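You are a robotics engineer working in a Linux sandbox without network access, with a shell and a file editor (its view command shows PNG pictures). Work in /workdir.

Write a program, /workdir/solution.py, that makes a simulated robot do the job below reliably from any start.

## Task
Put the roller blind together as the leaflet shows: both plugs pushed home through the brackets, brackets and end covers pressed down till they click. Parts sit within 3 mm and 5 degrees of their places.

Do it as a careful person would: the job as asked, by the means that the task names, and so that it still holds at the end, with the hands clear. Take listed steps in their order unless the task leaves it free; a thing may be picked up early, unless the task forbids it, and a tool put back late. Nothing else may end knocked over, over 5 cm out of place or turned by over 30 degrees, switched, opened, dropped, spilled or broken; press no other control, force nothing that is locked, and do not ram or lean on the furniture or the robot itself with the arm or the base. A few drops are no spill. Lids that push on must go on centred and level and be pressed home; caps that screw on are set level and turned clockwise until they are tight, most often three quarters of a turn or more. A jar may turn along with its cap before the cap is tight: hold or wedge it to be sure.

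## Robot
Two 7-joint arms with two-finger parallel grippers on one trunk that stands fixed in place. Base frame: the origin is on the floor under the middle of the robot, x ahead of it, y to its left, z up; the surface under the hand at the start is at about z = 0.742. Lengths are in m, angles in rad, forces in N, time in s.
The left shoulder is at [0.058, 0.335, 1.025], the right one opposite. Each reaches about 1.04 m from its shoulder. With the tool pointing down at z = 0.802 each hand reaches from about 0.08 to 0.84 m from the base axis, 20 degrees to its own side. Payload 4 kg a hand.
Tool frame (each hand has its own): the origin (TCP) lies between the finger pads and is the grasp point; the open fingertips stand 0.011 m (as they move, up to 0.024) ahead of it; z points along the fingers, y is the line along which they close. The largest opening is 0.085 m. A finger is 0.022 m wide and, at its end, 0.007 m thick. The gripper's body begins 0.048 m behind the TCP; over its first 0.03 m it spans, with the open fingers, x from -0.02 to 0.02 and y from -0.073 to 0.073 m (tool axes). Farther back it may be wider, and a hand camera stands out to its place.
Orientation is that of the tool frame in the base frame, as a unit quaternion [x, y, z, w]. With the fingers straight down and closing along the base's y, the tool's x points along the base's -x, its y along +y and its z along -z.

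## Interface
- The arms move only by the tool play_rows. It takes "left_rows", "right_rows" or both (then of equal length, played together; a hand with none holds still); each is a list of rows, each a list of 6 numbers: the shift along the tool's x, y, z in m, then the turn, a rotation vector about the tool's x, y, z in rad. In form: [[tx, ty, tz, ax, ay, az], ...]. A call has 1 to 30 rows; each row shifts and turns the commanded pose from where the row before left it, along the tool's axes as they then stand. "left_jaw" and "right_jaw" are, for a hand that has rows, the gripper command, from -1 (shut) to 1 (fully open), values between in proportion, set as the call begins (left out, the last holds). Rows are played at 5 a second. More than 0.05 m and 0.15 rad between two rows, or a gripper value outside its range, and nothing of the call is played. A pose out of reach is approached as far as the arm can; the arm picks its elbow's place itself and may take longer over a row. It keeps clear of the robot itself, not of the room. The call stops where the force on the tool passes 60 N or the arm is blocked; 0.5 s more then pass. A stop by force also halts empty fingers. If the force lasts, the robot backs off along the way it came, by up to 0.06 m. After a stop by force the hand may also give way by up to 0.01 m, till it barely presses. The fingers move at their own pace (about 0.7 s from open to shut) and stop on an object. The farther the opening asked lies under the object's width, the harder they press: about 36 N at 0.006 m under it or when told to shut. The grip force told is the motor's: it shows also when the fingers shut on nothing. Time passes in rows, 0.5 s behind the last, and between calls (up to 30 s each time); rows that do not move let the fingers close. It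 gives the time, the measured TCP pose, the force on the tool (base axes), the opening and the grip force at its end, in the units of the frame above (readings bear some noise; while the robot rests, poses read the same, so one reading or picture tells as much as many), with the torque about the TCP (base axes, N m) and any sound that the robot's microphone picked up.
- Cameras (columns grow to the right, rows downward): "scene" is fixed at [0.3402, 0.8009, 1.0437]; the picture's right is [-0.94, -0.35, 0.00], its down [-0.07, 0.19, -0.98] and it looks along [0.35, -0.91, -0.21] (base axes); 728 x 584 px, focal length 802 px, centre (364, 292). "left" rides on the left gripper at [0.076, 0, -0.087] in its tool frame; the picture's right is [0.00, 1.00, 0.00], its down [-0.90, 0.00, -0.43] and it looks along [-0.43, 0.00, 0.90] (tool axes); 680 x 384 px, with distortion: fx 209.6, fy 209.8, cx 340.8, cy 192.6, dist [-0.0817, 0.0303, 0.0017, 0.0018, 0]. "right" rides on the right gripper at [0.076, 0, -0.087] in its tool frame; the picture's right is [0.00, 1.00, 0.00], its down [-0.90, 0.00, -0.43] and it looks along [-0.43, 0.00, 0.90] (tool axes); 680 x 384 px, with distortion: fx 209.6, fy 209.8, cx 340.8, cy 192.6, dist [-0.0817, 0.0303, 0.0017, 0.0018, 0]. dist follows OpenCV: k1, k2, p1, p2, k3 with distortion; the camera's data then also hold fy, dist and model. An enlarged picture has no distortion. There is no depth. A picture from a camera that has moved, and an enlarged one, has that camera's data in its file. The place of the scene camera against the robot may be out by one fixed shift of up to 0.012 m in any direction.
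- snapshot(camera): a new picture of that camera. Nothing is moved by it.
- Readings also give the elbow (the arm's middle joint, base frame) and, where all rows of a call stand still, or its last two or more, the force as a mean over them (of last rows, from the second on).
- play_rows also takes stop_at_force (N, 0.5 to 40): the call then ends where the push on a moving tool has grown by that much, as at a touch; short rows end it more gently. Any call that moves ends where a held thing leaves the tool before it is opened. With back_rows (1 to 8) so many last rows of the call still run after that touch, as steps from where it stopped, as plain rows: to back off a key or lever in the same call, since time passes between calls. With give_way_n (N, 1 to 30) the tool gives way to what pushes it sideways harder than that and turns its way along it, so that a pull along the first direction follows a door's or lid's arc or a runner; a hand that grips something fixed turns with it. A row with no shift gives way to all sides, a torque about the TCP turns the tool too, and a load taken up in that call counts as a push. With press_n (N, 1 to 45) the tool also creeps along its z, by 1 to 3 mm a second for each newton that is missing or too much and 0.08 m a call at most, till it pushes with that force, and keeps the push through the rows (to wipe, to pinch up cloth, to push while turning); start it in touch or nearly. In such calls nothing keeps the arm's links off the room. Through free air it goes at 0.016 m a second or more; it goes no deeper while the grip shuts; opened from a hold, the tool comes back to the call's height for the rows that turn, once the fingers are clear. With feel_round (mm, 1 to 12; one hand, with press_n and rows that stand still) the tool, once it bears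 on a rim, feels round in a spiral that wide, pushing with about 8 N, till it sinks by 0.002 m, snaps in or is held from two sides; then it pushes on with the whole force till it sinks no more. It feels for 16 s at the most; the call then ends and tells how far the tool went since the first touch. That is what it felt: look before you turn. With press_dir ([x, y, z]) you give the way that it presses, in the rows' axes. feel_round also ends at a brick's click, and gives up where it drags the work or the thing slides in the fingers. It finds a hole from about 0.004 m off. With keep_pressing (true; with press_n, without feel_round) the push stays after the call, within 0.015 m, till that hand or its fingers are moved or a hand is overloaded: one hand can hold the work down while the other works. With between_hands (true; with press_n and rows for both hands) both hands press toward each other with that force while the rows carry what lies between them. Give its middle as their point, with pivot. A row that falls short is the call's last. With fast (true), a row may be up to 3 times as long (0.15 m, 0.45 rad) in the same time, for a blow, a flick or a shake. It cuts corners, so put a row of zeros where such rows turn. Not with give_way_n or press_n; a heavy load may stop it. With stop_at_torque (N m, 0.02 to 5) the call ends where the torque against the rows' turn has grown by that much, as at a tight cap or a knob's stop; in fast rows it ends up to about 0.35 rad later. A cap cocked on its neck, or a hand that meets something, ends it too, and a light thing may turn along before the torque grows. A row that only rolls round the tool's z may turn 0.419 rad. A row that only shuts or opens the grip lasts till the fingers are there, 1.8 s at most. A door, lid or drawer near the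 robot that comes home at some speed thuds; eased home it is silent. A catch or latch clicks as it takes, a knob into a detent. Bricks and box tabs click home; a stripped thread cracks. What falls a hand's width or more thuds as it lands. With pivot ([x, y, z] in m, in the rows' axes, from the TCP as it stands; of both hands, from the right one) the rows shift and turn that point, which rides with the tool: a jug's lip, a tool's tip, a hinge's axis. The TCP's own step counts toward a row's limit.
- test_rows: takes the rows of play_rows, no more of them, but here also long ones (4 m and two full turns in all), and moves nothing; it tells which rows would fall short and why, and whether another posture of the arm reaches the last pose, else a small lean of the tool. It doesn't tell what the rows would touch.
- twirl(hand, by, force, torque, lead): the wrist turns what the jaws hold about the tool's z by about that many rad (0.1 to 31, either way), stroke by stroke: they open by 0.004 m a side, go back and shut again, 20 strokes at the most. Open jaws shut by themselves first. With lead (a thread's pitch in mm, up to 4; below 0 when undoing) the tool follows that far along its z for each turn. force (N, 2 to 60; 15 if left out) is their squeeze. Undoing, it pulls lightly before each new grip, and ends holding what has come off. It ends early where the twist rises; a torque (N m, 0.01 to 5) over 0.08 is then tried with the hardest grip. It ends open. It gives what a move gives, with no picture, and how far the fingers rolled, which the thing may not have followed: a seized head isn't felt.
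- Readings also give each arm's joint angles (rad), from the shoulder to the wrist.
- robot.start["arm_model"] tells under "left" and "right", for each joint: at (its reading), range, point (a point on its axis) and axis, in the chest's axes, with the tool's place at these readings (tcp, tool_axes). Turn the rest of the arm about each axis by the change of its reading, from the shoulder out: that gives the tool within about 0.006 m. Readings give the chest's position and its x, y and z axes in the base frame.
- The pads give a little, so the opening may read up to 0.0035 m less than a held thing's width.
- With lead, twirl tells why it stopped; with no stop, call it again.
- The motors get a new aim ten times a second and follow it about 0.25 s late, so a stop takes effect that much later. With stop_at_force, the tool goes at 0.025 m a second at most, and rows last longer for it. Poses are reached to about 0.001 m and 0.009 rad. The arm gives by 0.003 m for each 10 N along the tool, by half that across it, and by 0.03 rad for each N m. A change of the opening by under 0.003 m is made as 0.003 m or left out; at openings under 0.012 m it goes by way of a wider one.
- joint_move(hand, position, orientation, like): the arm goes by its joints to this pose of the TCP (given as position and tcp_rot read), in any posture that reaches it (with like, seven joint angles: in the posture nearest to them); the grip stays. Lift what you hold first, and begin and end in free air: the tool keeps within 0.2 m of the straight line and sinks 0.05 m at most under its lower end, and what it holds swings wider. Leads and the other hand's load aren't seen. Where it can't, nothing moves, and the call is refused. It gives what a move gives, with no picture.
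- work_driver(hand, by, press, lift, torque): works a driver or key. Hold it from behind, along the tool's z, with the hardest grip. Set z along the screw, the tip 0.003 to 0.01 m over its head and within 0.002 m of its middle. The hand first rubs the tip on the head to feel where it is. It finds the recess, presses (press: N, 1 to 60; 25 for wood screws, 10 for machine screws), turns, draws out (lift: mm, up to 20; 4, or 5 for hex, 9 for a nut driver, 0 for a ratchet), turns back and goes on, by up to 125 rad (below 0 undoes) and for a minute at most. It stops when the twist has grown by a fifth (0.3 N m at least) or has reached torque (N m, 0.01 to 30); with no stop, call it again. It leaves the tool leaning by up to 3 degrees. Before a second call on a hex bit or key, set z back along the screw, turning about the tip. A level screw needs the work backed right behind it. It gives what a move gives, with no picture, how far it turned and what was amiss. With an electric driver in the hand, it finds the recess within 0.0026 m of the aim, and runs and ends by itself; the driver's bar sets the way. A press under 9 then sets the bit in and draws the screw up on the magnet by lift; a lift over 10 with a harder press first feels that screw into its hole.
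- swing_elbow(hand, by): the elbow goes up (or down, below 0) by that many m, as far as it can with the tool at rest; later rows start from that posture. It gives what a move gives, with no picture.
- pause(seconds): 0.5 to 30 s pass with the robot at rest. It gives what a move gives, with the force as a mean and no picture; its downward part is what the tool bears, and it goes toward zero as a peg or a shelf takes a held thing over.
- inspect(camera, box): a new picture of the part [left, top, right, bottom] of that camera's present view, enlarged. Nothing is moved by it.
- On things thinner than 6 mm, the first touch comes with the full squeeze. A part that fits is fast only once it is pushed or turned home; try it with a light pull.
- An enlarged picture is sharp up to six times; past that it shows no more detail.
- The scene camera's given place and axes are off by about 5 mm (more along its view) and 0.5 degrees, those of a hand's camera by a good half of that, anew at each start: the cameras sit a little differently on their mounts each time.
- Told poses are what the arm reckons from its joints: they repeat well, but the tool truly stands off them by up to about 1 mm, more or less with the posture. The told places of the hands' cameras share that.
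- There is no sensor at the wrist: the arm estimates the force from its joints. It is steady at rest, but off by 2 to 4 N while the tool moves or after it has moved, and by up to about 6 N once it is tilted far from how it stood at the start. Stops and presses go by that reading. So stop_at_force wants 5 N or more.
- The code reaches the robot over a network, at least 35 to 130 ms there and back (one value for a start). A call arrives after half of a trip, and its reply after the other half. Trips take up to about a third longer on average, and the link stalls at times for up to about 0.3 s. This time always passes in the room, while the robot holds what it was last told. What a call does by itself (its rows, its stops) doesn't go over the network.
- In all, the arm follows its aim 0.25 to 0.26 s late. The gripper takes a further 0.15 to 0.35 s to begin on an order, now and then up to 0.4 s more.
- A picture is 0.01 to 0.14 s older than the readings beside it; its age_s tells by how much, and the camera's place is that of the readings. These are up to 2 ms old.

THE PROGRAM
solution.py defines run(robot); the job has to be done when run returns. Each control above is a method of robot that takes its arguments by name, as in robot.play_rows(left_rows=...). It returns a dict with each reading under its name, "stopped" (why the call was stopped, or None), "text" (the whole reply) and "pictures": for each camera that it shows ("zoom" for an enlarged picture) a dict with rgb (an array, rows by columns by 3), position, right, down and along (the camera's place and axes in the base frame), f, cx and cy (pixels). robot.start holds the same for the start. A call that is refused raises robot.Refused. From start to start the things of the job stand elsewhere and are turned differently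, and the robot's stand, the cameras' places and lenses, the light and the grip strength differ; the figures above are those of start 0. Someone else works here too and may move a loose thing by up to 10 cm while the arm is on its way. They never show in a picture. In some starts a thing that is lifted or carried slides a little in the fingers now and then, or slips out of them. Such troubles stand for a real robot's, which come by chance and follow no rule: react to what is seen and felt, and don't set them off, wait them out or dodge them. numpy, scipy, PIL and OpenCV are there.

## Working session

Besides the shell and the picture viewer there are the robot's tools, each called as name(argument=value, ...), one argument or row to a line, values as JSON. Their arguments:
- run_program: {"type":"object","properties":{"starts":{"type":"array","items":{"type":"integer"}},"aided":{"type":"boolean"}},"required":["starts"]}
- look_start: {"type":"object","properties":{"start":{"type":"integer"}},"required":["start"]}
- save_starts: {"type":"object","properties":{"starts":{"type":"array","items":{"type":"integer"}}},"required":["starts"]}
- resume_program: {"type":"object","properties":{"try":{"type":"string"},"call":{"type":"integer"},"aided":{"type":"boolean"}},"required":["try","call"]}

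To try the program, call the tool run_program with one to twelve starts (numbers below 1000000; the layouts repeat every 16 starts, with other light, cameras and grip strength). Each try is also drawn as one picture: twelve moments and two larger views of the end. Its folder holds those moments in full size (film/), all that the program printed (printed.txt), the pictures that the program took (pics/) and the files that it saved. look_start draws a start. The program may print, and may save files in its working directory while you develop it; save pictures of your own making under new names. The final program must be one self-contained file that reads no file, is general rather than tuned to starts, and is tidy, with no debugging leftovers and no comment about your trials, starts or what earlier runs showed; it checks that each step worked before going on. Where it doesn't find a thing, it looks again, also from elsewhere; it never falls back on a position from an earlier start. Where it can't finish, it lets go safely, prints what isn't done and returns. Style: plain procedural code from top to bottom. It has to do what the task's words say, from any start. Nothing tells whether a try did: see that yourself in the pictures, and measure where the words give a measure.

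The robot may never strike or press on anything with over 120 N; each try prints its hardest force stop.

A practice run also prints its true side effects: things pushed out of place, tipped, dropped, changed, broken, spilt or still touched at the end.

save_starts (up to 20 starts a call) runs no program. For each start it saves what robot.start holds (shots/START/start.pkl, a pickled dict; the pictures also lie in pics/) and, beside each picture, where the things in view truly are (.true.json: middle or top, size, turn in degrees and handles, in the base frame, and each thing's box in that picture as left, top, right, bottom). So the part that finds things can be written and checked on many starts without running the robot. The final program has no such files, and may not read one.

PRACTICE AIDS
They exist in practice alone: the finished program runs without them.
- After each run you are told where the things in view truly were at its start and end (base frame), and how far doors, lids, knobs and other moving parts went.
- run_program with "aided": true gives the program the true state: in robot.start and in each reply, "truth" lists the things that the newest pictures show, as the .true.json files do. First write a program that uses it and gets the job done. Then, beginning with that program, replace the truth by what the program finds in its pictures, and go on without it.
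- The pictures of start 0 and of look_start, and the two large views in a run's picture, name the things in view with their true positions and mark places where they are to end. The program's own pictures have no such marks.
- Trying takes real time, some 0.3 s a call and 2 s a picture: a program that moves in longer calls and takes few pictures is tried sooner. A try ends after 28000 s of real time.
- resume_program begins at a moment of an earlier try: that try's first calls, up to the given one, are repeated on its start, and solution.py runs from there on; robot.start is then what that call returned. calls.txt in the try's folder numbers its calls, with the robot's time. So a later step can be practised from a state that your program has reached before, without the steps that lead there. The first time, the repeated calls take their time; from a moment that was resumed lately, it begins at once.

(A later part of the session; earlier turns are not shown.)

```bash
cd /workdir && cat src/c_fit.py src/d_kinds.py
```

```text
# ---------------------------------------------------------------- fitting shapes to pictures

def make_view(hand, picture, hiders):
    """An enlarged picture as brightness and two colour contrasts, with its camera."""
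    level = np.float32(state.lens[hand]["rgb"].mean())
    logs = np.log(cv2.GaussianBlur(picture["rgb"].astype(np.float32), (0, 0), 0.8 if level > 30 else 1.2) * 95 / level + 12)
    red, green, blue = np.moveaxis(logs, 2, 0)
    image = np.dstack([logs.mean(axis=2), 3 * (blue - (red + green) / 2), 2 * (red - green)])
    axes = Rotation.from_matrix(np.array([picture["right"], picture["down"], picture["along"]]).T).as_matrix()
    return Record(hand=hand, image=image, told=frame(picture["position"], axes), f=picture["f"],
                  centre=np.array([picture["cx"], picture["cy"]]) - PIXEL_MIDDLE, shift=np.eye(4), hiders=hiders)


def camera_of(view):
    return view.told @ state.mount[view.hand] @ view.shift


def pixels(view, points):
    """Where points given in the camera's axes lie in the picture."""
    return points[..., :2] / np.maximum(points[..., 2:], 1e-3) * view.f + view.centre


def sample(image, where):
    flat = where.reshape(-1, 2).astype(np.float32)
    grid = np.pad(flat, ((0, -len(flat) % 512), (0, 0))).reshape(-1, 512, 2)
    values = cv2.remap(image, grid, None, cv2.INTER_LINEAR, borderMode=cv2.BORDER_REPLICATE)
    return values.reshape(-1, *image.shape[2:])[:len(flat)].reshape(*where.shape[:-1], *image.shape[2:])


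def in_picture(view, where, margin):
    return np.all((where > margin) & (where < np.array(view.image.shape[1::-1]) - 1 - margin), axis=-1)


def hidden(points, eye, solids, margin):
    """Which points lie behind one of the solids, these grown by margin."""
    covered = np.zeros(len(points), bool)
    for normals, offsets in solids:
        room = offsets + margin - points @ normals.T
        rate = (eye - points) @ normals.T
        crossing = room / np.where(np.abs(rate) < 1e-12, 1e-12, rate)
        enter = np.where(rate < 0, crossing, 0).max(axis=1)
        leave = np.where(rate >= 0, crossing, 1).min(axis=1)
        covered |= np.maximum(enter, 0) < np.minimum(leave, 1)
    return covered


def outline(form, pose, view, hiders=None):
    """The edge points of a shape that face the camera, with their outward normals in the picture.

    With hiders (solids, their pose, a margin), only those in the picture and not behind these.
    """
    camera = camera_of(view)
    to_camera = inv(camera) @ pose
    eye = inv(to_camera)[:3, 3]
    sight = unit(eye - form.points)
    first, second = np.sum(sight * form.first, axis=1), np.sum(sight * form.second, axis=1)
    rim = first * second < 0
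    seen = apply(to_camera, form.points)
    keep = (rim | form.sharp & (np.minimum(first, second) > 0) | (first == second) & (first > 0.1)) & (seen[:, 2] > 0.03)
    index = np.flatnonzero(keep & (in_picture(view, pixels(view, seen), 4) | (hiders is None)))
    index = index[~hidden(form.points[index], eye, form.solids, -0.15 * MM)]
    for solids, place, margin in hiders or []:
        index = index[~hidden(apply(inv(place) @ pose, form.points[index]), apply(inv(place), camera[:3, 3]), solids, margin)]
    across = np.cross(sight[index], form.tangents[index])
    lengths = form.lengths[index] * np.linalg.norm(across, axis=1)
    across *= np.where(np.sum(across * (form.first + form.second)[index], axis=1) < 0, -1, 1)[:, None]
    normals = unit((across @ to_camera[:3, :3].T)[:, :2])
    return Record(index=index, seen=seen[index], where=pixels(view, seen[index]), normals=normals,
                  lengths=lengths, rim=rim[index])


def find_edges(item, view, tolerance, others):
    """Looks across each edge of a body for the edge in the picture, about tolerance far."""
    edge = outline(item.form, item.pose, view, view.hiders + [(other.form.solids, other.pose, 0.3 * MM) for other in others])
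    if len(edge.index) < 5:
        return None
    scale = view.f / np.median(edge.seen[:, 2])
    spread = max(tolerance * scale, 1.0)
    steps = np.arange(-int(2 * spread + 3), int(2 * spread + 3) + 1)
    along = edge.normals[:, ::-1] * [1, -1] * max(0.35 * MM * scale, 0.7)
    where = edge.where[:, None] + steps[None, :, None] * edge.normals[:, None]
    profile = sum(sample(view.image, where + k * along[:, None]) for k in (-1, 0, 1)) / 3
    slope = np.linalg.norm(np.gradient(ndimage.gaussian_filter1d(profile, 0.6 + 0.06 * spread, axis=1), axis=1), axis=2)
    slope *= in_picture(view, where, 1)
    left, middle, right = slope[:, :-2], slope[:, 1:-1], slope[:, 2:]
    merit = (middle >= left) * (middle > right) * middle ** 2 / (middle + 0.08) ** 1.5 * np.exp(-0.5 * (steps[1:-1] / spread) ** 2)
    rows, best = np.arange(len(merit)), merit.argmax(axis=1)
    left, middle, right = left[rows, best], middle[rows, best], right[rows, best]
    offset = steps[1:-1][best] + np.clip(0.5 * (right - left) / np.maximum(2 * middle - left - right, 1e-6), -1, 1)
    target = edge.where + offset[:, None] * edge.normals
    edge.planes = unit(np.c_[edge.normals, -np.sum(edge.normals * (target - view.centre), axis=1) / view.f])
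    edge.strength = (merit.max(axis=1) > 0) * middle ** 2 / (middle ** 2 + 0.025 ** 2)
    edge.noise = np.hypot(0.15 * MM, 0.5 / scale)
    edge.miss = np.abs(offset) / scale
    return edge


def body(form, pose, spread, axes=np.eye(3)):
    """A shape that may lie spread far from a pose, along and about the given axes."""
    return Record(form=form, pose=pose, spread=np.array(spread), axes=axes)


def fit(bodies, views, start, calibrate=()):
    """Moves bodies till their edges lie on those in the views, looking about start far for them.

    The first view sets the frame, the others may shift a little against it. The cameras of the
    hands in calibrate get their mounts corrected too. Each body is given the length of its
    edges in view and the share of it that was found.
    """
    blocks = [(item.pose, np.kron(np.eye(2), item.axes), item.spread) for item in bodies]
    for view in views:
        view.shift = np.eye(4)
        slack = 1e-3 if view is views[0] else 1 if view.hand == views[0].hand else 3
        blocks.append((np.eye(4), np.eye(6), slack * np.repeat([0.5 * MM, 0.06 * DEG], 3)))
    blocks += [(np.eye(4), np.eye(6), np.repeat([3 * MM, 0.4 * DEG], 3)) for _ in calibrate]
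    prior = linalg.block_diag(*[basis @ np.diag(spread ** -2) @ basis.T for _, basis, spread in blocks])
    tolerances = [start * 0.6 ** k for k in range(12) if start * 0.6 ** k > 0.35 * MM] + [0.35 * MM] * 2
    for tolerance in tolerances:
        found = [(i, j, edge) for i, item in enumerate(bodies) for j, view in enumerate(views)
                 if (edge := find_edges(item, view, tolerance, [other for other in bodies if other is not item]))]
        for _ in range(3):
            poses = [item.pose for item in bodies] + [view.shift for view in views] + [state.mount[hand] for hand in calibrate]
            errors = [np.r_[now[:3, 3] - then[:3, 3], rotvec(now[:3, :3] @ then[:3, :3].T)] for now, (then, _, _) in zip(poses, blocks)]
            normal, pull = prior.copy(), prior @ np.concatenate(errors)
            for i, j, edge in found:
                camera, pose = camera_of(views[j]), bodies[i].pose
                arms = bodies[i].form.points[edge.index] @ pose[:3, :3].T
                seen = apply(inv(camera), arms + pose[:3, 3])
                miss = np.sum(seen * edge.planes, axis=1)
                planes = edge.planes @ camera[:3, :3].T
                rates = np.zeros((len(miss), len(blocks), 6))
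                rates[:, i] = np.c_[planes, np.cross(arms, planes)]
                rates[:, len(bodies) + j] = -np.c_[edge.planes, np.cross(seen, edge.planes)]
                if views[j].hand in calibrate:
                    rates[:, calibrate.index(views[j].hand) - len(calibrate)] = rates[:, len(bodies) + j]
                rates = rates.reshape(len(miss), -1)
                weights = edge.strength * edge.lengths / (8 * MM) / edge.noise ** 2
                weights /= (1 + (miss / max(0.8 * tolerance, 1.5 * edge.noise)) ** 2) ** 2
                normal += rates.T @ (rates * weights[:, None])
                pull += rates.T @ (weights * miss)
            steps = -np.linalg.solve(normal, pull).reshape(-1, 6)
            poses = [frame(pose[:3, 3] + step[:3], rot(step[3:]) @ pose[:3, :3]) for pose, step in zip(poses, steps)]
            for item in bodies:
                item.pose = poses.pop(0)
            for view in views:
                view.shift = poses.pop(0)
            state.mount.update(zip(calibrate, poses))
    for i, item in enumerate(bodies):
        edges = [edge for k, _, edge in found if k == i]
        matched = sum(np.sum(edge.lengths * edge.strength * np.exp(-0.5 * (edge.miss / (2 * edge.noise)) ** 2)) for edge in edges)
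        item.length = sum(edge.lengths.sum() for edge in edges)
        item.share = matched / max(item.length, 0.03)
        item.doubt = np.sqrt(np.diag(np.linalg.inv(normal)))[6 * i:6 * i + 6]
    return bodies[0]

# ---------------------------------------------------------------- the parts: how they lie, are held and sit

FULL, HALF = 2 * np.pi, np.pi
GREY_BLUENESS = -0.28
GREY, DARK = [(-0.9, 2), (0.4, 9), (-0.7, 0.15)], [(-9, -0.3), (0.5, 9), (-0.7, 0.15)]
BLUE, ORANGE = [(-1.2, 1), (0.9, 9), (-9, 0.05)], [(-2, 0.5), (-99, -0.3), (0.3, 9)]
LEFT_END, RIGHT_END = -1, 1
RAIL_HEIGHT, SLOT, BRACKET_SEAT, CRADLE, AXIS = 12 * MM, 174.6 * MM, 1.5 * MM, 22.3 * MM, 24.5 * MM


def rest(form, height, pitch=0.0, roll=0.0, turn=FULL, middle=(0, 0, 0), lay=False):
    """A way to rest on the table: the origin height mm up, the middle over the z axis.
    It looks the same after turn. With lay, the part may be put down that way."""
    axes = rot(pitch * DEG * Y) @ rot(roll * DEG * X)
    return Record(form=form, pose=frame((height * Z - axes @ middle * [1, 1, 0]) * MM, axes), turn=turn, lay=lay)


def leanings(form, pitches, rolls=1):
    """Ways in which a part may lean on something."""
    middle = (form.points.min(axis=0) + form.points.max(axis=0)) / 2 / MM
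    angles = [(pitch, roll) for pitch in pitches for roll in np.arange(0, 360, 360 / max(1, round(rolls * np.cos(pitch * DEG))))]
    return [rest(form, -np.min(form.points @ (rot(pitch * DEG * Y) @ rot(roll * DEG * X))[2]) / MM, pitch, roll, middle=middle)
            for pitch, roll in angles]


def grasps(tip, closing, angle, width, opening, seats=True):
    """Two grasps, with the camera on either side. The fingertips end at tip (mm) and point along -z,
    turned by an angle about the line of closing. With seats, the part can be fitted in that grasp."""
    pointing = rot(angle * DEG * closing) @ -Z
    place = np.multiply(tip, MM) - fingertip(width * MM) * pointing
    return [Record(pose=frame(place, np.c_[np.cross(way, pointing), way, pointing]), width=width * MM, opening=opening * MM, seats=seats)
            for way in (closing, -closing)]


def bracket_grasps():
    found = []
    for angle in (0, 15, -15, 30, -30):
        found += grasps((0, 21 * np.sin(angle * DEG), 38 - 21 * np.cos(angle * DEG)), X, angle, 6, 30)
    for side in (-1, 1):
        found += grasps((side * 7.3, 0, 9), Y, side * 38, 43.4, 62) + grasps((-side * 1.2, 0, 13), Y, side * 90, 43.4, 62, False)
    return found


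def plug_grasps():
    return grasps((-12.5, 0, -7), Y, 0, 39.1, 56) + grasps((-9.5, 0, -7), Y, -45, 39.1, 56) + grasps((14, 0, -2), Y, 45, 25.8, 56, False)


def cover_grasps():
    found = grasps((0, 0, -3), Y, 0, 51.1, 70)
    for angle in (38, 65, 90, 115, 135):
        tip = (11 * abs(np.cos(angle * DEG)) - 9, 0, -6 * np.cos(angle * DEG))
        found += grasps(tip, Y, angle, 51.1, 70, angle < 45)
    return found + grasps((0, 11, 11), X, -45, 23.8, 45, False)


ROLLS = [frame(axes=rot(angle * DEG * X)) for angle in range(0, 360, 10)]
SAME, TURNED = np.eye(4), frame(axes=rot(np.pi * Z))
PITCHES = np.linspace(-90, 90, 9)
KINDS = {
    "bracket": Record(form=BRACKET, radius=0.025, colour=DARK, twins=[SAME], grasps=bracket_grasps(),
                      rests=[rest(SUNK_BRACKET, 13.8)] + [rest(BRACKET, 3, pitch, middle=18 * Z, lay=True) for pitch in (90, -90)],
                      leanings=leanings(BRACKET, PITCHES, 14)),
    "roller": Record(form=ROLLER, radius=0.17, colour=BLUE, twins=ROLLS + [TURNED @ roll for roll in ROLLS],
                     grasps=grasps((0, 0, -9), Y, 0, 44, 66)[:1], rests=[rest(ROLLER, 25, turn=HALF)],
                     leanings=leanings(ROLLER, (0, 3, 6, 10))),
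    "spring plug": Record(form=SPRING_PLUG, radius=0.035, colour=ORANGE, twins=ROLLS, grasps=plug_grasps(),
                          rests=[rest(SPRING_PLUG, 19.4, 7.3, middle=20 * X, lay=True),
                                 rest(SPRING_PLUG, 12, -90, turn=0.1), rest(SPRING_PLUG, 55, 90, turn=0.1)],
                          leanings=leanings(SPRING_PLUG, range(-75, 76, 15))),
    "idle plug": Record(form=IDLE_PLUG, radius=0.025, colour=GREY, twins=ROLLS, grasps=plug_grasps(),
                        rests=[rest(IDLE_PLUG, 18.9, 14.9, middle=8 * X, lay=True),
                               rest(IDLE_PLUG, 12, -90, turn=0.1), rest(IDLE_PLUG, 28, 90, turn=0.1)],
                        leanings=leanings(IDLE_PLUG, range(-75, 76, 15))),
    "cover": Record(form=COVER, radius=0.03, colour=GREY, twins=[SAME, TURNED], grasps=cover_grasps(),
                    rests=[rest(COVER, 11.9, 90, lay=True), rest(COVER, 25.5, turn=HALF, lay=True),
                           rest(COVER, 25.5, 0, 90), rest(COVER, 25.5, 0, 180, HALF)],
                    leanings=leanings(COVER, PITCHES[4:], 16)),
}
STEPS = [("bracket", LEFT_END), ("bracket", RIGHT_END), ("roller", 0), ("spring plug", LEFT_END), ("idle plug", RIGHT_END),
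         ("cover", LEFT_END), ("cover", RIGHT_END)]


def seat_of(name, end):
    """Where a part belongs, in the rail's frame: x toward the robot's right, y away from the robot."""
    if name == "bracket":
        return frame((end * SLOT, 0, BRACKET_SEAT))
    if name == "roller":
        left, right = (AXIS if plug in state.fitted else CRADLE for plug in STEPS[3:5])
        return frame((left + right) / 2 * Z, rot((left - right) / (2 * SLOT) * Y))
    if name == "cover":
        return frame((end * (SLOT + 6 * MM), 0, 25.5 * MM))
    return frame((end * (SLOT + 3 * MM), 0, AXIS)) @ (SAME if end == LEFT_END else TURNED)


def assembly():
    """The rail with the parts that have been fitted to it."""
    return joined([(RAIL, SAME)] + [(KINDS[name].form, seat_of(name, end)) for name, end in state.fitted])
```

```bash
cd /workdir && cat src/d_move.py
```

```text
# ---------------------------------------------------------------- moving the arms

CARRY = 0.14


def act(name, **arguments):
    """Calls the robot, counts what is heard and notices when the held part is gone."""
    reply = getattr(state.robot, name)(**arguments)
    if "left_position" in reply:
        state.reading = reply
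    heard = " ".join(line for line in reply["text"].splitlines() if line.startswith("heard"))
    state.clicks += heard.count("snap") + heard.count("click")
    state.pops += heard.count("pop")
    if state.grip is not None and gap(state.grip.hand) < 2 * MM:
        lost, state.grip = state.grip, None
        state.last_seen[lost.name] = tool(lost.hand)[:3, 3]
        raise Failed(f"the {lost.name} slipped out of the fingers")
    return reply


def tool(hand):
    return frame(state.reading[f"{hand}_position"], Rotation.from_quat(state.reading[f"{hand}_tcp_rot"]).as_matrix())


def joints_of(hand):
    return np.array(state.reading[f"{hand}_joint angles"])


def gap(hand):
    return max(round(state.reading[f"{hand}_finger_gap"], 4), 0.0)


def force(hand):
    return np.array(state.reading[f"{hand}_contact_force"])


def holds(hand):
    return state.grip is not None and state.grip.hand == hand


def upright(yaw, lean=0.0, toward=0.0):
    """Tool axes with the camera's side at the heading yaw, the fingers leaning from straight down toward a heading."""
    return rot(lean * np.array([np.sin(toward), -np.cos(toward), 0])) @ rot(yaw * Z) @ np.diag([1.0, -1, -1])


def euler(axes, bent_back=False):
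    """Angles about z, y and z again of a stack of rotations."""
    sign = -1 if bent_back else 1
    return np.c_[np.arctan2(sign * axes[:, 1, 2], sign * axes[:, 0, 2]), sign * np.arccos(np.clip(axes[:, 2, 2], -1, 1)),
                 np.arctan2(sign * axes[:, 2, 1], -sign * axes[:, 2, 0])]


def arm_at(hand, joints):
    """Points along the arm from the shoulder to the fingers, and the tool's pose, at joint angles."""
    side = SIDE[hand]
    angles = joints * [-side, 1, side, 1, side, 1, side]
    upper = Rotation.from_euler("ZYZ", angles[:3]).as_matrix()
    fore = upper @ rot(angles[3] * Y)
    axes = fore @ Rotation.from_euler("ZYZ", angles[4:]).as_matrix() @ np.diag([-1.0, -1, 1])
    chain = np.cumsum([SHOULDERS[hand], UPPER_ARM * upper[:, 2], FOREARM * fore[:, 2], WRIST_TO_TOOL * axes[:, 2]], axis=0)
    pose = frame(chain[-1], axes)
    return np.vstack([*np.linspace(chain[:-1], chain[1:] - 0.02 * axes[:, 2], 6), apply(pose, (0.05, 0, -0.1))]), pose


def posture(hand, pose, near=None):
    """The easiest joint angles for a tool pose, if asked near others, and how awkward they are (inf when out of reach)."""
    side = SIDE[hand]
    reach = pose[:3, 3] - WRIST_TO_TOOL * pose[:3, 2] - SHOULDERS[hand]
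    distance = np.linalg.norm(reach)
    if not 0.27 < distance < UPPER_ARM + FOREARM - 0.008:
        return None, np.inf
    along = reach / distance
    ahead = (distance ** 2 + UPPER_ARM ** 2 - FOREARM ** 2) / (2 * distance)
    sideways = unit(np.cross(Z, along))
    swivel = np.radians(np.arange(-30, 61, 10))
    out = np.cos(swivel)[:, None] * np.cross(along, sideways) + side * np.sin(swivel)[:, None] * sideways
    upper = (ahead * along + np.sqrt(UPPER_ARM ** 2 - ahead ** 2) * out) / UPPER_ARM
    fore = unit(reach - UPPER_ARM * upper)
    hinge = unit(np.cross(upper, fore))
    shoulder = euler(np.stack([np.cross(hinge, upper), hinge, upper], axis=2))
    elbow = np.arccos(np.sum(upper * fore, axis=1))
    wrist = np.stack([np.cross(hinge, fore), hinge, fore], axis=1) @ pose[:3, :3] @ np.diag([-1.0, -1, 1])
    joints = np.vstack([np.c_[shoulder, elbow, euler(wrist, back)] for back in (False, True)]) * [-side, 1, side, 1, side, 1, side]
    room = (JOINT_LIMITS - np.abs(joints)).min(axis=1)
    cost = (0.4 * np.tile(swivel - 0.15, 2) ** 2 + 0.15 * joints[:, 4] ** 2 + 0.03 * joints[:, 6] ** 2
            + 3 * np.maximum(0.45 - np.abs(joints[:, 5]), 0) + 4 * np.maximum(0.5 - room, 0)
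            + 2 * np.maximum(0.7 - joints[:, 3], 0) + 40 * max(TRUNK_CLEARANCE - reach[0], 0) + np.where(room < 0.12, np.inf, 0))
    best = np.argmin(cost if near is None else cost + np.sum((joints - near) ** 2, axis=1))
    return joints[best], cost[best]


def hand_points(opening):
    """The corners of the hand's boxes."""
    boxes = hand_boxes(opening)
    return np.concatenate([boxes[:, pick, range(3)] for pick in itertools.product((0, 1), repeat=3)])


def headroom(points):
    """How far points stand above the table and what may be on it."""
    cells = np.clip(((points[:, :2] - MAP[0, 0]) / CELL).round().astype(int), 0, np.array(MAP.shape[:2]) - 1)
    return points[:, 2] - state.table - state.heights[cells[:, 0], cells[:, 1]]


def known_points(but=None):
    """Points on the assembly and on the loose parts."""
    if state.rail is None:
        return np.zeros((0, 3))
    items = [Record(form=assembly(), pose=state.rail)] + [part for part in loose_parts() if part is not but]
    points = np.vstack([apply(item.pose, item.form.points) for item in items])
    return points[np.unique((points / 0.007).round(), axis=0, return_index=True)[1]]


def effort(hand, pose, opening, obstacles):
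    """The cost of a tool pose: an awkward posture, nearness to things on the table, and earlier mishaps there."""
    if pose[2, 2] > -0.3:
        return np.inf
    corners = apply(pose, hand_points(opening))
    if corners[:, 2].min() < state.table + 0.8 * MM:
        return np.inf
    cost = posture(hand, pose)[1]
    if cost == np.inf:
        return cost
    boxes, near = hand_boxes(opening), apply(inv(pose), obstacles)
    near = near[np.all(np.abs(near[:, :2]) < 0.11, axis=1) & (near[:, 2] < 0.03), None]
    depth = np.minimum(near - boxes[:, 0], boxes[:, 1] - near).min(axis=2).max(initial=-1.0)
    crowding = 0.25 - np.linalg.norm((corners - home(OTHER[hand])[:3, 3])[:, :2], axis=1).min()
    mishaps = sum(np.linalg.norm((other - pose)[:2, 3]) < 0.03 and apart(other, pose)[1] < 0.3 for other in state.mishaps[hand])
    return (cost + 0.3 * posture(hand, shifted(pose, 0.06 * Z))[1] + 20 * max(crowding, 0) + 1.2 * mishaps
            + 40 * max(0.005 - headroom(corners).min(), 0) + 300 * max(depth + 0.002, 0))


def arm_gap(hand, joints):
    """How near the arm's middle line would be to the other arm's."""
    own, other = arm_at(hand, joints)[0], arm_at(OTHER[hand], joints_of(OTHER[hand]))[0]
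    return np.linalg.norm(own[:, None] - other, axis=2).min()


def rows_between(start, goal, step=0.03):
    turn = rotvec(start[:3, :3].T @ goal[:3, :3])
    way = start[:3, :3].T @ (goal[:3, 3] - start[:3, 3])
    count = max(1, int(np.ceil(max(np.linalg.norm(way) / step, np.linalg.norm(turn) / 0.12))))
    return [np.r_[rot(-turn * k / count) @ way / count, turn / count].tolist() for k in range(count)]


def play(hand, rows, **options):
    for first in range(0, len(rows), 30):
        reply = act("play_rows", **{f"{hand}_rows": rows[first:first + 30]}, **options)
        if reply["stopped"]:
            state.aim[hand] = tool(hand)
            break
    return reply


def jaws(hand, opening):
    if abs(gap(hand) - opening) > 3 * MM:
        play(hand, [STILL], **{f"{hand}_jaw": 2 * opening / WIDEST - 1})


def aim(hand):
    """The commanded pose: the last goal while the tool is there, else the pose that is read."""
    distance, angle = apart(state.aim[hand], tool(hand))
    return state.aim[hand] if distance < 2.5 * MM and angle < 1.2 * DEG else tool(hand)


def glide(hand, goal, step=0.03, **options):
    """Moves the tool along a straight line. Tells whether it went all the way."""
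    rows = rows_between(aim(hand), goal, step) + [STILL]
    state.aim[hand] = goal
    return not play(hand, rows, **options)["stopped"]


def settle(hand, goal):
    """Brings the tool exactly to a pose close by."""
    for _ in range(4):
        distance, angle = apart(tool(hand), goal)
        if distance < 0.25 * MM and angle < 0.3 * DEG:
            break
        glide(hand, aim(hand) @ inv(tool(hand)) @ goal, 0.01)


def raised(hand, pose, height):
    """The pose at a height over the table at least, drawn toward the shoulder if the arm needs that."""
    pose = shifted(pose, max(state.table + height - pose[2, 3], 0) * Z)
    inward = unit((SHOULDERS[hand] - pose[:3, 3]) * [1, 1, 0])
    options = [shifted(pose, by * inward) for by in np.arange(0, 0.2, 0.01)]
    return min(options, key=lambda option: posture(hand, option)[1] + 12 * apart(option, pose)[0])


def rise(hand):
    """Lifts the hand clear of the things on the table."""
    if tool(hand)[2, 3] < state.table + CARRY - 0.01:
        glide(hand, shifted(tool(hand), min(0.06, state.table + CARRY - tool(hand)[2, 3]) * Z), 0.015)
    if tool(hand)[2, 3] < state.table + CARRY - 0.01:
        glide(hand, raised(hand, tool(hand), CARRY))


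def home(hand):
    return frame((0.3, 0.57 * SIDE[hand], state.table + 0.25), upright(0, 0.15))


def route_risk(hand, stops):
    """How near the hand and its load come to the room and the other arm on the way through postures."""
    points = hand_points(gap(hand))
    if holds(hand):
        points = np.r_[points, apply(state.grip.held, state.grip.form.points[::25])]
    risk, stops = 0.0, [joints_of(hand)] + stops
    for start, goal in zip(stops, stops[1:]):
        for joints in np.linspace(start, goal, 2 + int(np.abs(goal - start).max() / 0.15))[1:]:
            swept = apply(arm_at(hand, joints)[1], points)
            risk = max(risk, 0.03 - headroom(swept).min(), state.table + 0.07 - swept[:, 2].min(), 0.13 - arm_gap(hand, joints))
    return risk


def swing(hand, pose, joints, splits=2):
    """Goes to a posture by the joints, in halves where the robot refuses the whole way. Tells whether it arrived."""
    try:
        state.aim[hand] = pose
        act("joint_move", hand=hand, position=pose[:3, 3].tolist(), like=joints.tolist(),
            orientation=Rotation.from_matrix(pose[:3, :3]).as_quat().tolist())
    except state.robot.Refused:
        midway = (joints_of(hand) + joints) / 2
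        return splits > 0 and swing(hand, arm_at(hand, midway)[1], midway, splits - 1) and swing(hand, pose, joints, splits - 1)
    return apart(tool(hand), pose)[0] < 0.01


def travel(hand, goal, toward=None):
    """Brings the tool to a pose through free air, in a posture that suits the pose it goes toward next."""
    rise(hand)
    like = posture(hand, goal if toward is None else toward)[0]
    over = raised(hand, goal, CARRY)
    drawn = [shifted(pose, [min(0.45 - pose[0, 3], 0), 0, max(state.table + 0.24 - pose[2, 3], 0)]) for pose in (tool(hand), over)]
    routes = []
    for extra, poses in enumerate([[over], [drawn[0], over], [drawn[1], over], [*drawn, over], [home(hand), over]]):
        stops = [posture(hand, pose, joints_of(hand) if pose is drawn[0] else like) for pose in poses]
        if all(cost < np.inf for _, cost in stops):
            stops, costs = zip(*stops)
            routes.append((route_risk(hand, list(stops)) + 0.002 * (extra + sum(costs)), list(zip(poses, stops))))
    if not routes:
        raise Failed(f"the {hand} arm doesn't reach")
    note_route(hand, routes)
    if not all(swing(hand, *stop) for stop in min(routes, key=lambda route: route[0])[1]):
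        if apart(tool(hand), over)[1] < 1.7 and route_risk(hand, [posture(hand, over, joints_of(hand))[0]]) <= 0:
            glide(hand, over)
        if apart(tool(hand), over)[0] > 0.01 or apart(tool(hand), over)[1] > 0.05:
            state.mishaps[hand].append(goal)
            raise NoWay(f"the {hand} arm finds no way")
    if apart(over, goal)[0] > MM and not any(glide(hand, goal, 0.005, stop_at_force=10) for _ in range(2)):
        raise Failed(f"the {hand} hand met something on its way down")


def park(hand):
    if apart(tool(hand), home(hand))[0] > 0.02:
        travel(hand, home(hand))


# ---------------------------------------------------------------- looking

def look(hand, point, half):
    """An enlarged view round a point, about half wide to its top and its bottom."""
    lens = state.lens[hand]
    seen = apply(inv(tool(hand) @ CAMERA @ state.mount[hand]), point)
    flat = np.clip(seen[:2] / max(seen[2], 0.01), -1.7, 1.7)
    square = flat @ flat
    middle = lens["f"] * flat * (1 + lens["dist"][0] * square + lens["dist"][1] * square ** 2) + [lens["cx"], lens["cy"]]
    size = np.array(lens["rgb"].shape[1::-1])
    box = size * np.clip(2 * half * lens["f"] / max(seen[2], 0.01) / size[1], 1 / 6, 1)
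    corner = np.clip(middle - box / 2, 0, size - box)
    reply = act("inspect", camera=hand, box=np.r_[corner, corner + box].round().astype(int).tolist())
    hiders = [([brick(*box) for box in hand_boxes(gap(each))[:-1 if each == hand else None]], tool(each), 0.4 * MM) for each in HANDS]
    return make_view(hand, reply["pictures"]["zoom"], hiders)


def viewpoint(hand, point, axes, distance):
    """The tool pose from which the camera sees a point at a distance, with the axes leaning outward if the arm needs that."""
    sight = apply(CAMERA, distance * unit(np.array([0, -0.255, 1])))
    outward = unit(np.cross(point - SHOULDERS[hand], Z))
    poses = {lean: frame(point, rot(lean * outward) @ axes) @ frame(-sight) for lean in (0, 0.15, 0.3, 0.45)}
    return poses[min(poses, key=lambda lean: posture(hand, poses[lean])[1] + 3 * lean)]


def best_viewpoint(hand, point, distance, dislike):
    """The best tool pose to see a point from. dislike gives the cost of seeing it from a place."""
    obstacles, best, best_cost = known_points(), None, np.inf
    sights = [rot(azimuth * DEG * Z) @ rot((90 + elevation) * DEG * Y) for azimuth in range(0, 360, 20) for elevation in (30, 45, 60, 75)]
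    options = sorted(((dislike(point - distance * axes[:, 2]), axes) for axes in sights), key=lambda option: option[0])
    for base, axes in options:
        if base >= best_cost:
            break
        for roll, aside in itertools.product(range(0, 360, 30), (0, -0.5, 0.5)):
            camera = frame(point - distance * axes[:, 2], axes @ rot(roll * DEG * Z) @ rot(aside * Y - 0.2 * X))
            pose = camera @ inv(CAMERA)
            cost = base + 0.3 * abs(aside) + 30 * max(state.table + 0.1 - pose[2, 3], 0)
            cost += effort(hand, pose, gap(hand), obstacles) if cost < best_cost else np.inf
            if cost < best_cost:
                cost += 40 * max(0.2 - arm_gap(hand, posture(hand, pose)[0]), 0)
                cost += 40 * max(0.04 - headroom(apply(pose, hand_points(gap(hand)))).min(), 0)
            if cost < best_cost:
                best, best_cost = pose, cost
    if best is None:
        raise Failed(f"the {hand} camera finds no place to look from")
    note_view(hand, best, best_cost)
    return best


def go_to_see(hand, point, distance, dislike):
    """Brings a hand's camera to see a point, from another place if the arm can't get to the best one."""
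    try:
        travel(hand, best_viewpoint(hand, point, distance, dislike))
    except NoWay:
        travel(hand, best_viewpoint(hand, point, distance, dislike))
```

```bash
cd /workdir && cat src/e_find.py
```

```text
# ---------------------------------------------------------------- finding things on the table

CELL = 0.004
MAP = np.stack(np.meshgrid(np.arange(0.1, 1.1, CELL), np.arange(-0.6, 0.8, CELL), indexing="ij"), axis=-1)
ON_TABLE = [8 * MM, 8 * MM, 3 * MM, 0.5 * DEG, 0.5 * DEG, 10 * DEG]
LEANING = [8 * MM] * 3 + [15 * DEG] * 3


def add_edge_maps(view):
    """Gives a view the strength of its sharp edges, and that in each of eight directions."""
    across, down = (cv2.Sobel(view.image, cv2.CV_32F, *order, scale=1 / 8) for order in ((1, 0), (0, 1)))
    xx, yy, xy = (np.sum(a * b, axis=2) for a, b in ((across, across), (down, down), (across, down)))
    slope = np.sqrt(np.hypot(xx - yy, 2 * xy))
    sharp = np.maximum(slope - cv2.GaussianBlur(slope, (0, 0), 3), 0)
    angle = np.arctan2(2 * xy, xx - yy) / 2
    grain = cv2.medianBlur(np.clip(slope * 2000, 0, 255).astype(np.uint8), 61) / np.float32(2000)
    least = np.clip(1.8 * grain, 0.016, 0.04 if state.lens[view.hand]["rgb"].mean() > 30 else 0.08)
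    view.busy = cv2.dilate(np.float32(cv2.blur(sharp, (3, 3)) > least), np.ones((5, 5)))
    view.directed = np.array([sharp ** 2 / (sharp ** 2 + 0.025 ** 2) * np.cos(angle - k * np.pi / 8) ** 8 for k in range(8)])


def map_table(views, known=()):
    """Marks the cells of the table that are bare, and guesses how high unknown things stand on the others."""
    points = np.dstack([MAP, np.full(MAP.shape[:2], state.table)])
    seen, busy = np.zeros((2, *MAP.shape[:2]), bool)
    for view in views:
        where = pixels(view, apply(inv(camera_of(view)), points))
        inside = in_picture(view, where, 3)
        for solids, place, *_ in view.hiders + [(item.form.solids, item.pose) for item in known]:
            inside[inside] = ~hidden(apply(inv(place), points[inside]), apply(inv(place), camera_of(view)[:3, 3]), solids, 4 * MM)
        seen |= inside
        busy |= inside & (sample(view.busy, where) > 0.5)
    specks, _ = ndimage.label(busy, np.ones((3, 3)))
    busy &= np.bincount(specks.ravel())[specks] > 15
    patches, _ = ndimage.label(ndimage.binary_erosion(seen & ~busy, iterations=2))
    bare = ndimage.binary_dilation(patches == np.bincount(patches[patches > 0]).argmax(), iterations=2)
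    hull = cv2.convexHull(np.argwhere(bare)[:, ::-1].astype(np.int32))
    top = cv2.fillConvexPoly(np.zeros(bare.shape, np.uint8), hull, 1)
    state.taken = (cv2.dilate(top, np.ones((25, 25))) > 0) & ndimage.binary_dilation(~bare, iterations=3)
    state.bare = bare
    behind = MAP[..., 0] > 0.6 if state.rail is None else apply(inv(state.rail), points)[..., 1] > 0.05
    state.heights = np.minimum(1.7 * ndimage.distance_transform_edt(~bare) * CELL, np.where(behind, 0.27, 0.05))
    for hand in {view.hand for view in views}:
        spots = [(view, pixels(view, apply(inv(camera_of(view)), points[ndimage.binary_erosion(bare, iterations=2)]))) for view in views if view.hand == hand]
        state.table_colour[hand] = np.median(np.vstack([sample(view.image, where[in_picture(view, where, 3)]) for view, where in spots]), axis=0)


def coloured(kind, view):
    """Where a view has a kind's colour. Colours count from the table's, blueness in steps from that to grey."""
    table = state.table_colour[view.hand]
    low, high = np.transpose(kind.colour)
    contrast = (cv2.blur(view.image, (3, 3)) - table) / [1, max(GREY_BLUENESS - table[1], 0.25), 1]
    return cv2.morphologyEx(np.all((contrast > low) & (contrast < high), axis=2).astype(np.float32), cv2.MORPH_OPEN, np.ones((3, 3)))


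def lone_patches(mask, view, radius):
    """The patches of a mask that are about as large as a part."""
    _, labels, sizes, _ = cv2.connectedComponentsWithStats(mask.astype(np.uint8))
    extent = sizes[:, 2:4].max(axis=1) / view.f * (camera_of(view)[2, 3] - state.table)
    return mask * ((extent > 0.8 * radius) & (extent < 5 * radius))[labels]


def colour_contrast(kind, item, views):
    """How much more of a kind's colour there is just inside a body's silhouette than outside it."""
    found = [np.zeros(3)]
    for view in views:
        edge = outline(item.form, item.pose, view, view.hiders)
        if edge.rim.any():
            step = edge.normals * view.f * MM / edge.seen[:, 2:]
            inside, outside = sample(coloured(kind, view), np.array([edge.where - 2 * step, edge.where + 4 * step]))
            found.append((inside - 0.7 * outside)[edge.rim])
    return np.concatenate(found).mean()


def resting(way, place, yaw):
    return frame(place, rot(yaw * Z)) @ way.pose


def on_table(places):
    return np.c_[places, np.full(len(places), state.table)]


def spaced(weights, count):
    """So many indices, each standing for the same sum of weights."""
    sums = np.cumsum(weights)
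    return np.searchsorted(sums, (np.arange(count) + 0.5) / count * sums[-1])


def stride(kind):
    """How many cells of the map lie between the places at which a kind is tried."""
    return 1 if kind.radius < 0.1 else 3


def likely_places(kind, views, cells, lone=False):
    """The places among some cells of the map that have a kind's colour about them, if asked in a patch of its size."""
    every = stride(kind)
    places = on_table(MAP[::every, ::every][cells[::every, ::every]])
    likely = np.zeros(len(places), bool)
    for view in views if len(places) else []:
        mask = lone_patches(coloured(kind, view), view, kind.radius) if lone else coloured(kind, view)
        where = pixels(view, apply(inv(camera_of(view)), places + 0.02 * Z))
        likely |= in_picture(view, where, 0) & (sample(cv2.blur(mask, (int(0.09 * view.f),) * 2), where) > 0.08)
    return places[likely]


def outline_scores(way, yaws, places, views, maps):
    """How well a part's outline meets the edges and the colours in the views, at each yaw and place."""
    form = packed(way.form.rows[::1 + len(way.form.rows) // 1000 * 2], way.form.solids)
    sums = np.zeros((4, len(yaws), len(places)))
    tiles = np.unique(np.floor((places - places.min(axis=0)) / 0.2), axis=0, return_inverse=True)[1].ravel()
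    for view, planes in zip(views, maps):
        to_camera = inv(camera_of(view))
        near = in_picture(view, pixels(view, apply(to_camera, places + 0.02 * Z)), -np.ptp(form.points, axis=0).max() * view.f)
        for tile in np.unique(tiles[near]):
            members = np.flatnonzero(near & (tiles == tile))
            middle = places[members].mean(axis=0)
            offsets = ((places[members] - middle) @ to_camera[:3, :3].T).astype(np.float32)
            for k, yaw in enumerate(yaws):
                edge = outline(form, resting(way, middle, yaw), view)
                direction = np.round(np.arctan2(edge.normals[:, 1], edge.normals[:, 0]) * 8 / np.pi).astype(int) % 8
                weights = edge.lengths / np.sqrt(ndimage.uniform_filter1d(np.bincount(direction, edge.lengths, 8), 3, mode="wrap")[direction] + 1e-6)
                lines, rim = spaced(weights * np.where(edge.rim, 1, 0.4), 40), spaced(weights * edge.rim, 20)
                outward = np.c_[edge.normals[rim], np.zeros(20)] * MM
                points = np.r_[edge.seen[lines], edge.seen[rim] - 2 * outward, edge.seen[rim] + 6 * outward, edge.seen[rim]]
                plane = np.r_[direction[lines], np.repeat([8, 9, 10], 20)]
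                spot = pixels(view, points[:, None].astype(np.float32) + offsets) + 1.5
                column, row = np.moveaxis(np.clip(spot, 0, np.array(planes.shape[:0:-1]) - 1).astype(int), 2, 0)
                sums[:, k, members] += [part.mean(axis=0) for part in np.split(planes[plane[:, None], row, column], [40, 60, 80])]
    edges, inside, outside = sums[:3] / (sums[3] + 0.15)
    return edges * (inside - 0.7 * outside)


def candidates(kind, ways, views, places, count):
    """For each way to rest, so many poses at which a part's outline scores best. Gives score, way and pose, the best first."""
    if len(places) == 0:
        return []
    spacing, maps, found = stride(kind) * CELL, [], []
    for view in views:
        mask, slack = coloured(kind, view), np.ones((int(spacing * view.f / 0.7) * 2 + 1,) * 2)
        planes = [cv2.dilate(plane, slack) for plane in (*view.directed, mask)] + [cv2.erode(mask, slack), np.ones_like(mask)]
        maps.append(np.pad([cv2.blur(plane, (3, 3)) for plane in planes], ((0, 0), (1, 1), (1, 1))))
    for way in ways:
        yaws = np.linspace(0, way.turn, int(np.ceil(way.turn * kind.radius / (1.4 * spacing))), endpoint=False)
        scores = outline_scores(way, yaws, places, views, maps)
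        for _ in range(count):
            k, j = np.unravel_index(scores.argmax(), scores.shape)
            found.append((scores[k, j], way, resting(way, places[j], yaws[k])))
            turned = np.abs(wrap((yaws - yaws[k]) * FULL / way.turn)) * way.turn / FULL
            scores[np.ix_(turned < 0.5, np.linalg.norm(places - places[j], axis=1) < 3.8 * spacing)] = 0
    return sorted(found, key=lambda candidate: -candidate[0])


def search(kind, ways, views, places, count, spread=ON_TABLE):
    """Parts that rest in some ways at some places, as fitted to the views, each with its merit."""
    found = []
    for _, way, pose in candidates(kind, ways, views, places, count)[:4 * count]:
        part = fit([body(way.form, pose, spread)], views, stride(kind) * 3.8 * MM)
        part.merit = part.share ** 2 * max(colour_contrast(kind, part, views), 0) ** 0.7
        found.append(part)
    for view in views:
        view.shift = SAME
    return found


def credit(name, place):
    """How much a find counts: more near where such a part was let go, less far from the rail or where a close look has shown none."""
    near = np.exp(-np.sum((place - state.last_seen[name])[:2] ** 2) / 0.17 ** 2) if name in state.last_seen else 0
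    far = 0 if state.rail is None else np.linalg.norm(place - state.rail[:3, 3]) / 0.45
    return (0.4 + 0.6 / (1 + far ** 8) + 1.5 * near) * 0.3 ** sum(each == name and np.linalg.norm(place - spot) < 0.025 for each, spot in state.refuted)


def find_rail(views):
    """The assembly's pose, with x toward the robot's right."""
    way = rest(assembly(), RAIL_HEIGHT / MM, turn=FULL if state.fitted else HALF)
    kind = Record(radius=0.2, colour=GREY)
    spread = np.multiply(ON_TABLE, [1, 1, 1 if state.levels else 4, 1, 1, 1])
    found = search(kind, [way], views, likely_places(kind, views, state.taken), 8, spread)
    for rail in found:
        rail.pose = rail.pose @ (TURNED if rail.pose[1, 0] > 0 and not state.fitted else SAME)
        rail.merit *= credit("rail", rail.pose[:3, 3]) * (rail.pose[1, 0] < 0)
    best = max(found, key=lambda rail: rail.merit)
    note('rail', [(round(r.share, 2), round(r.merit, 2), centre(r)[:2].round(2)) for r in sorted(found, key=lambda r: -r.merit)[:4]])
    if best.share < 0.55:
        raise Failed("the rail is not to be seen")
    return level(best.pose)


def calibrate(hand):
    """Corrects a hand camera's mount from views of the rail's near end, and takes the table's height from them."""
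    side, obstacles = SIDE[hand], known_points()
    end, flat = apply(state.rail, (-side * 0.17, 0, 0)), [0.01, 0.01, 0.01, 0.02 * DEG, 0.02 * DEG, 3 * DEG]
    park(OTHER[hand])
    travel(hand, viewpoint(hand, apply(state.rail, (-side * 0.08, 0, 0)), upright(0, 0.15), 0.33))
    views = [look(hand, state.rail[:3, 3], 0.14)]
    rail = fit([body(RAIL, state.rail, flat)], views, 6 * MM)
    if rail.share < 0.55:
        state.refuted.append(("rail", state.rail[:3, 3]))
        raise Failed("the rail is not where it seemed to be")
    for yaw, lean, toward in ((side * 2.4, 0.35, 0), (side * 1.7, 0.25, -side * 1.5), (0, 0.1, 0), (-side * 1.7, 0.25, side * 1.5)):
        pose = viewpoint(hand, end, upright(yaw, lean, toward), 0.21)
        if effort(hand, pose, WIDEST, obstacles) < 3:
            travel(hand, pose)
            views.append(look(hand, end, 0.05))
    for start in (6 * MM, 2 * MM):
        rail = fit([body(RAIL, rail.pose, flat)], views, start, (hand,))
    note('calibrated', hand, len(views), rail.share, show(rail.pose), show(state.mount[hand]))
    if rail.share < 0.6:
        state.mount[hand] = SAME
        state.refuted.append(("rail", state.rail[:3, 3]))
        raise Failed("the rail is not where it was")
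    state.rail, state.levels[hand] = level(rail.pose), rail.pose[2, 3] - RAIL_HEIGHT
    state.table = np.mean(list(state.levels.values()))


def wanted(name):
    """How many parts of a kind still lie loose."""
    held = state.grip is not None and state.grip.name == name
    return sum(step[0] == name and step not in state.fitted for step in STEPS) - held


def loose_parts():
    return [part for name, parts in state.found.items() for part in parts[:wanted(name)]]


def find_parts(name, views):
    """The likely parts of a kind, best first, without doubles and without those that are fitted."""
    kind, parts, kept = KINDS[name], [], []
    for lone, near in ((True, False), (False, True), (False, False)):
        if sum(part.merit > 0.36 for part in kept) >= wanted(name):
            break
        focus = state.last_seen.get(name, centre(kept[0]) if kept else state.rail[:3, 3])
        cells = np.linalg.norm(MAP - focus[:2], axis=2) < 0.15 if near else state.taken
        parts += search(kind, kind.rests, views, likely_places(kind, views, cells, lone), 4 * wanted(name))
        kept, taken = [], [centre(Record(form=KINDS[step[0]].form, pose=state.rail @ seat_of(*step))) for step in state.fitted]
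        for part in parts:
            part.name, part.rank = name, part.merit * credit(name, centre(part))
        for part in sorted(parts, key=lambda part: -part.rank):
            if part.rank > 0.08 and all(np.linalg.norm(centre(part) - place) > 0.025 for place in taken):
                kept.append(part)
                taken.append(centre(part))
    note(name, [(round(p.share, 2), round(p.merit, 2), round(p.rank, 2), centre(p)[:2].round(3)) for p in kept[:4]])
    return kept


def survey(names):
    """Looks over the table with both hands and finds the rail and loose parts. Each survey looks from other places."""
    aside = 0.04 * np.array([np.sin(2.4 * state.surveys), np.sin(1.5 * state.surveys), 0])
    state.surveys += 1
    views = []
    if tool("left")[1, 3] < 0.25:
        park("left")
    for hand in HANDS:
        jaws(hand, WIDEST)
    for x in (0.34, 0.52, 0.70):
        spots = {hand: np.array([x, y, state.table]) + aside for hand, y in (("right", -0.09), ("left", 0.35))}
        for hand, spot in spots.items():
            travel(hand, viewpoint(hand, spot, upright(0, 0.2), 0.36))
        views += [look(hand, spots[hand], 0.16) for hand in HANDS]
    for view in views:
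        add_edge_maps(view)
    map_table(views)
    state.rail = find_rail(views)
    if len(state.levels) < 2:
        map_table(views, [Record(form=RAIL, pose=state.rail)])
        for hand in HANDS:
            if hand not in state.levels:
                calibrate(hand)
    map_table(views)
    state.found.update({name: find_parts(name, views) for name in names})
    state.borne += [apply(state.rail, (x, 0, 0)) for x in (-0.2, 0.2)] + [centre(part) for part in loose_parts() if part.merit > 0.45]
    map_table(views, [Record(form=assembly(), pose=state.rail)] + loose_parts())
```

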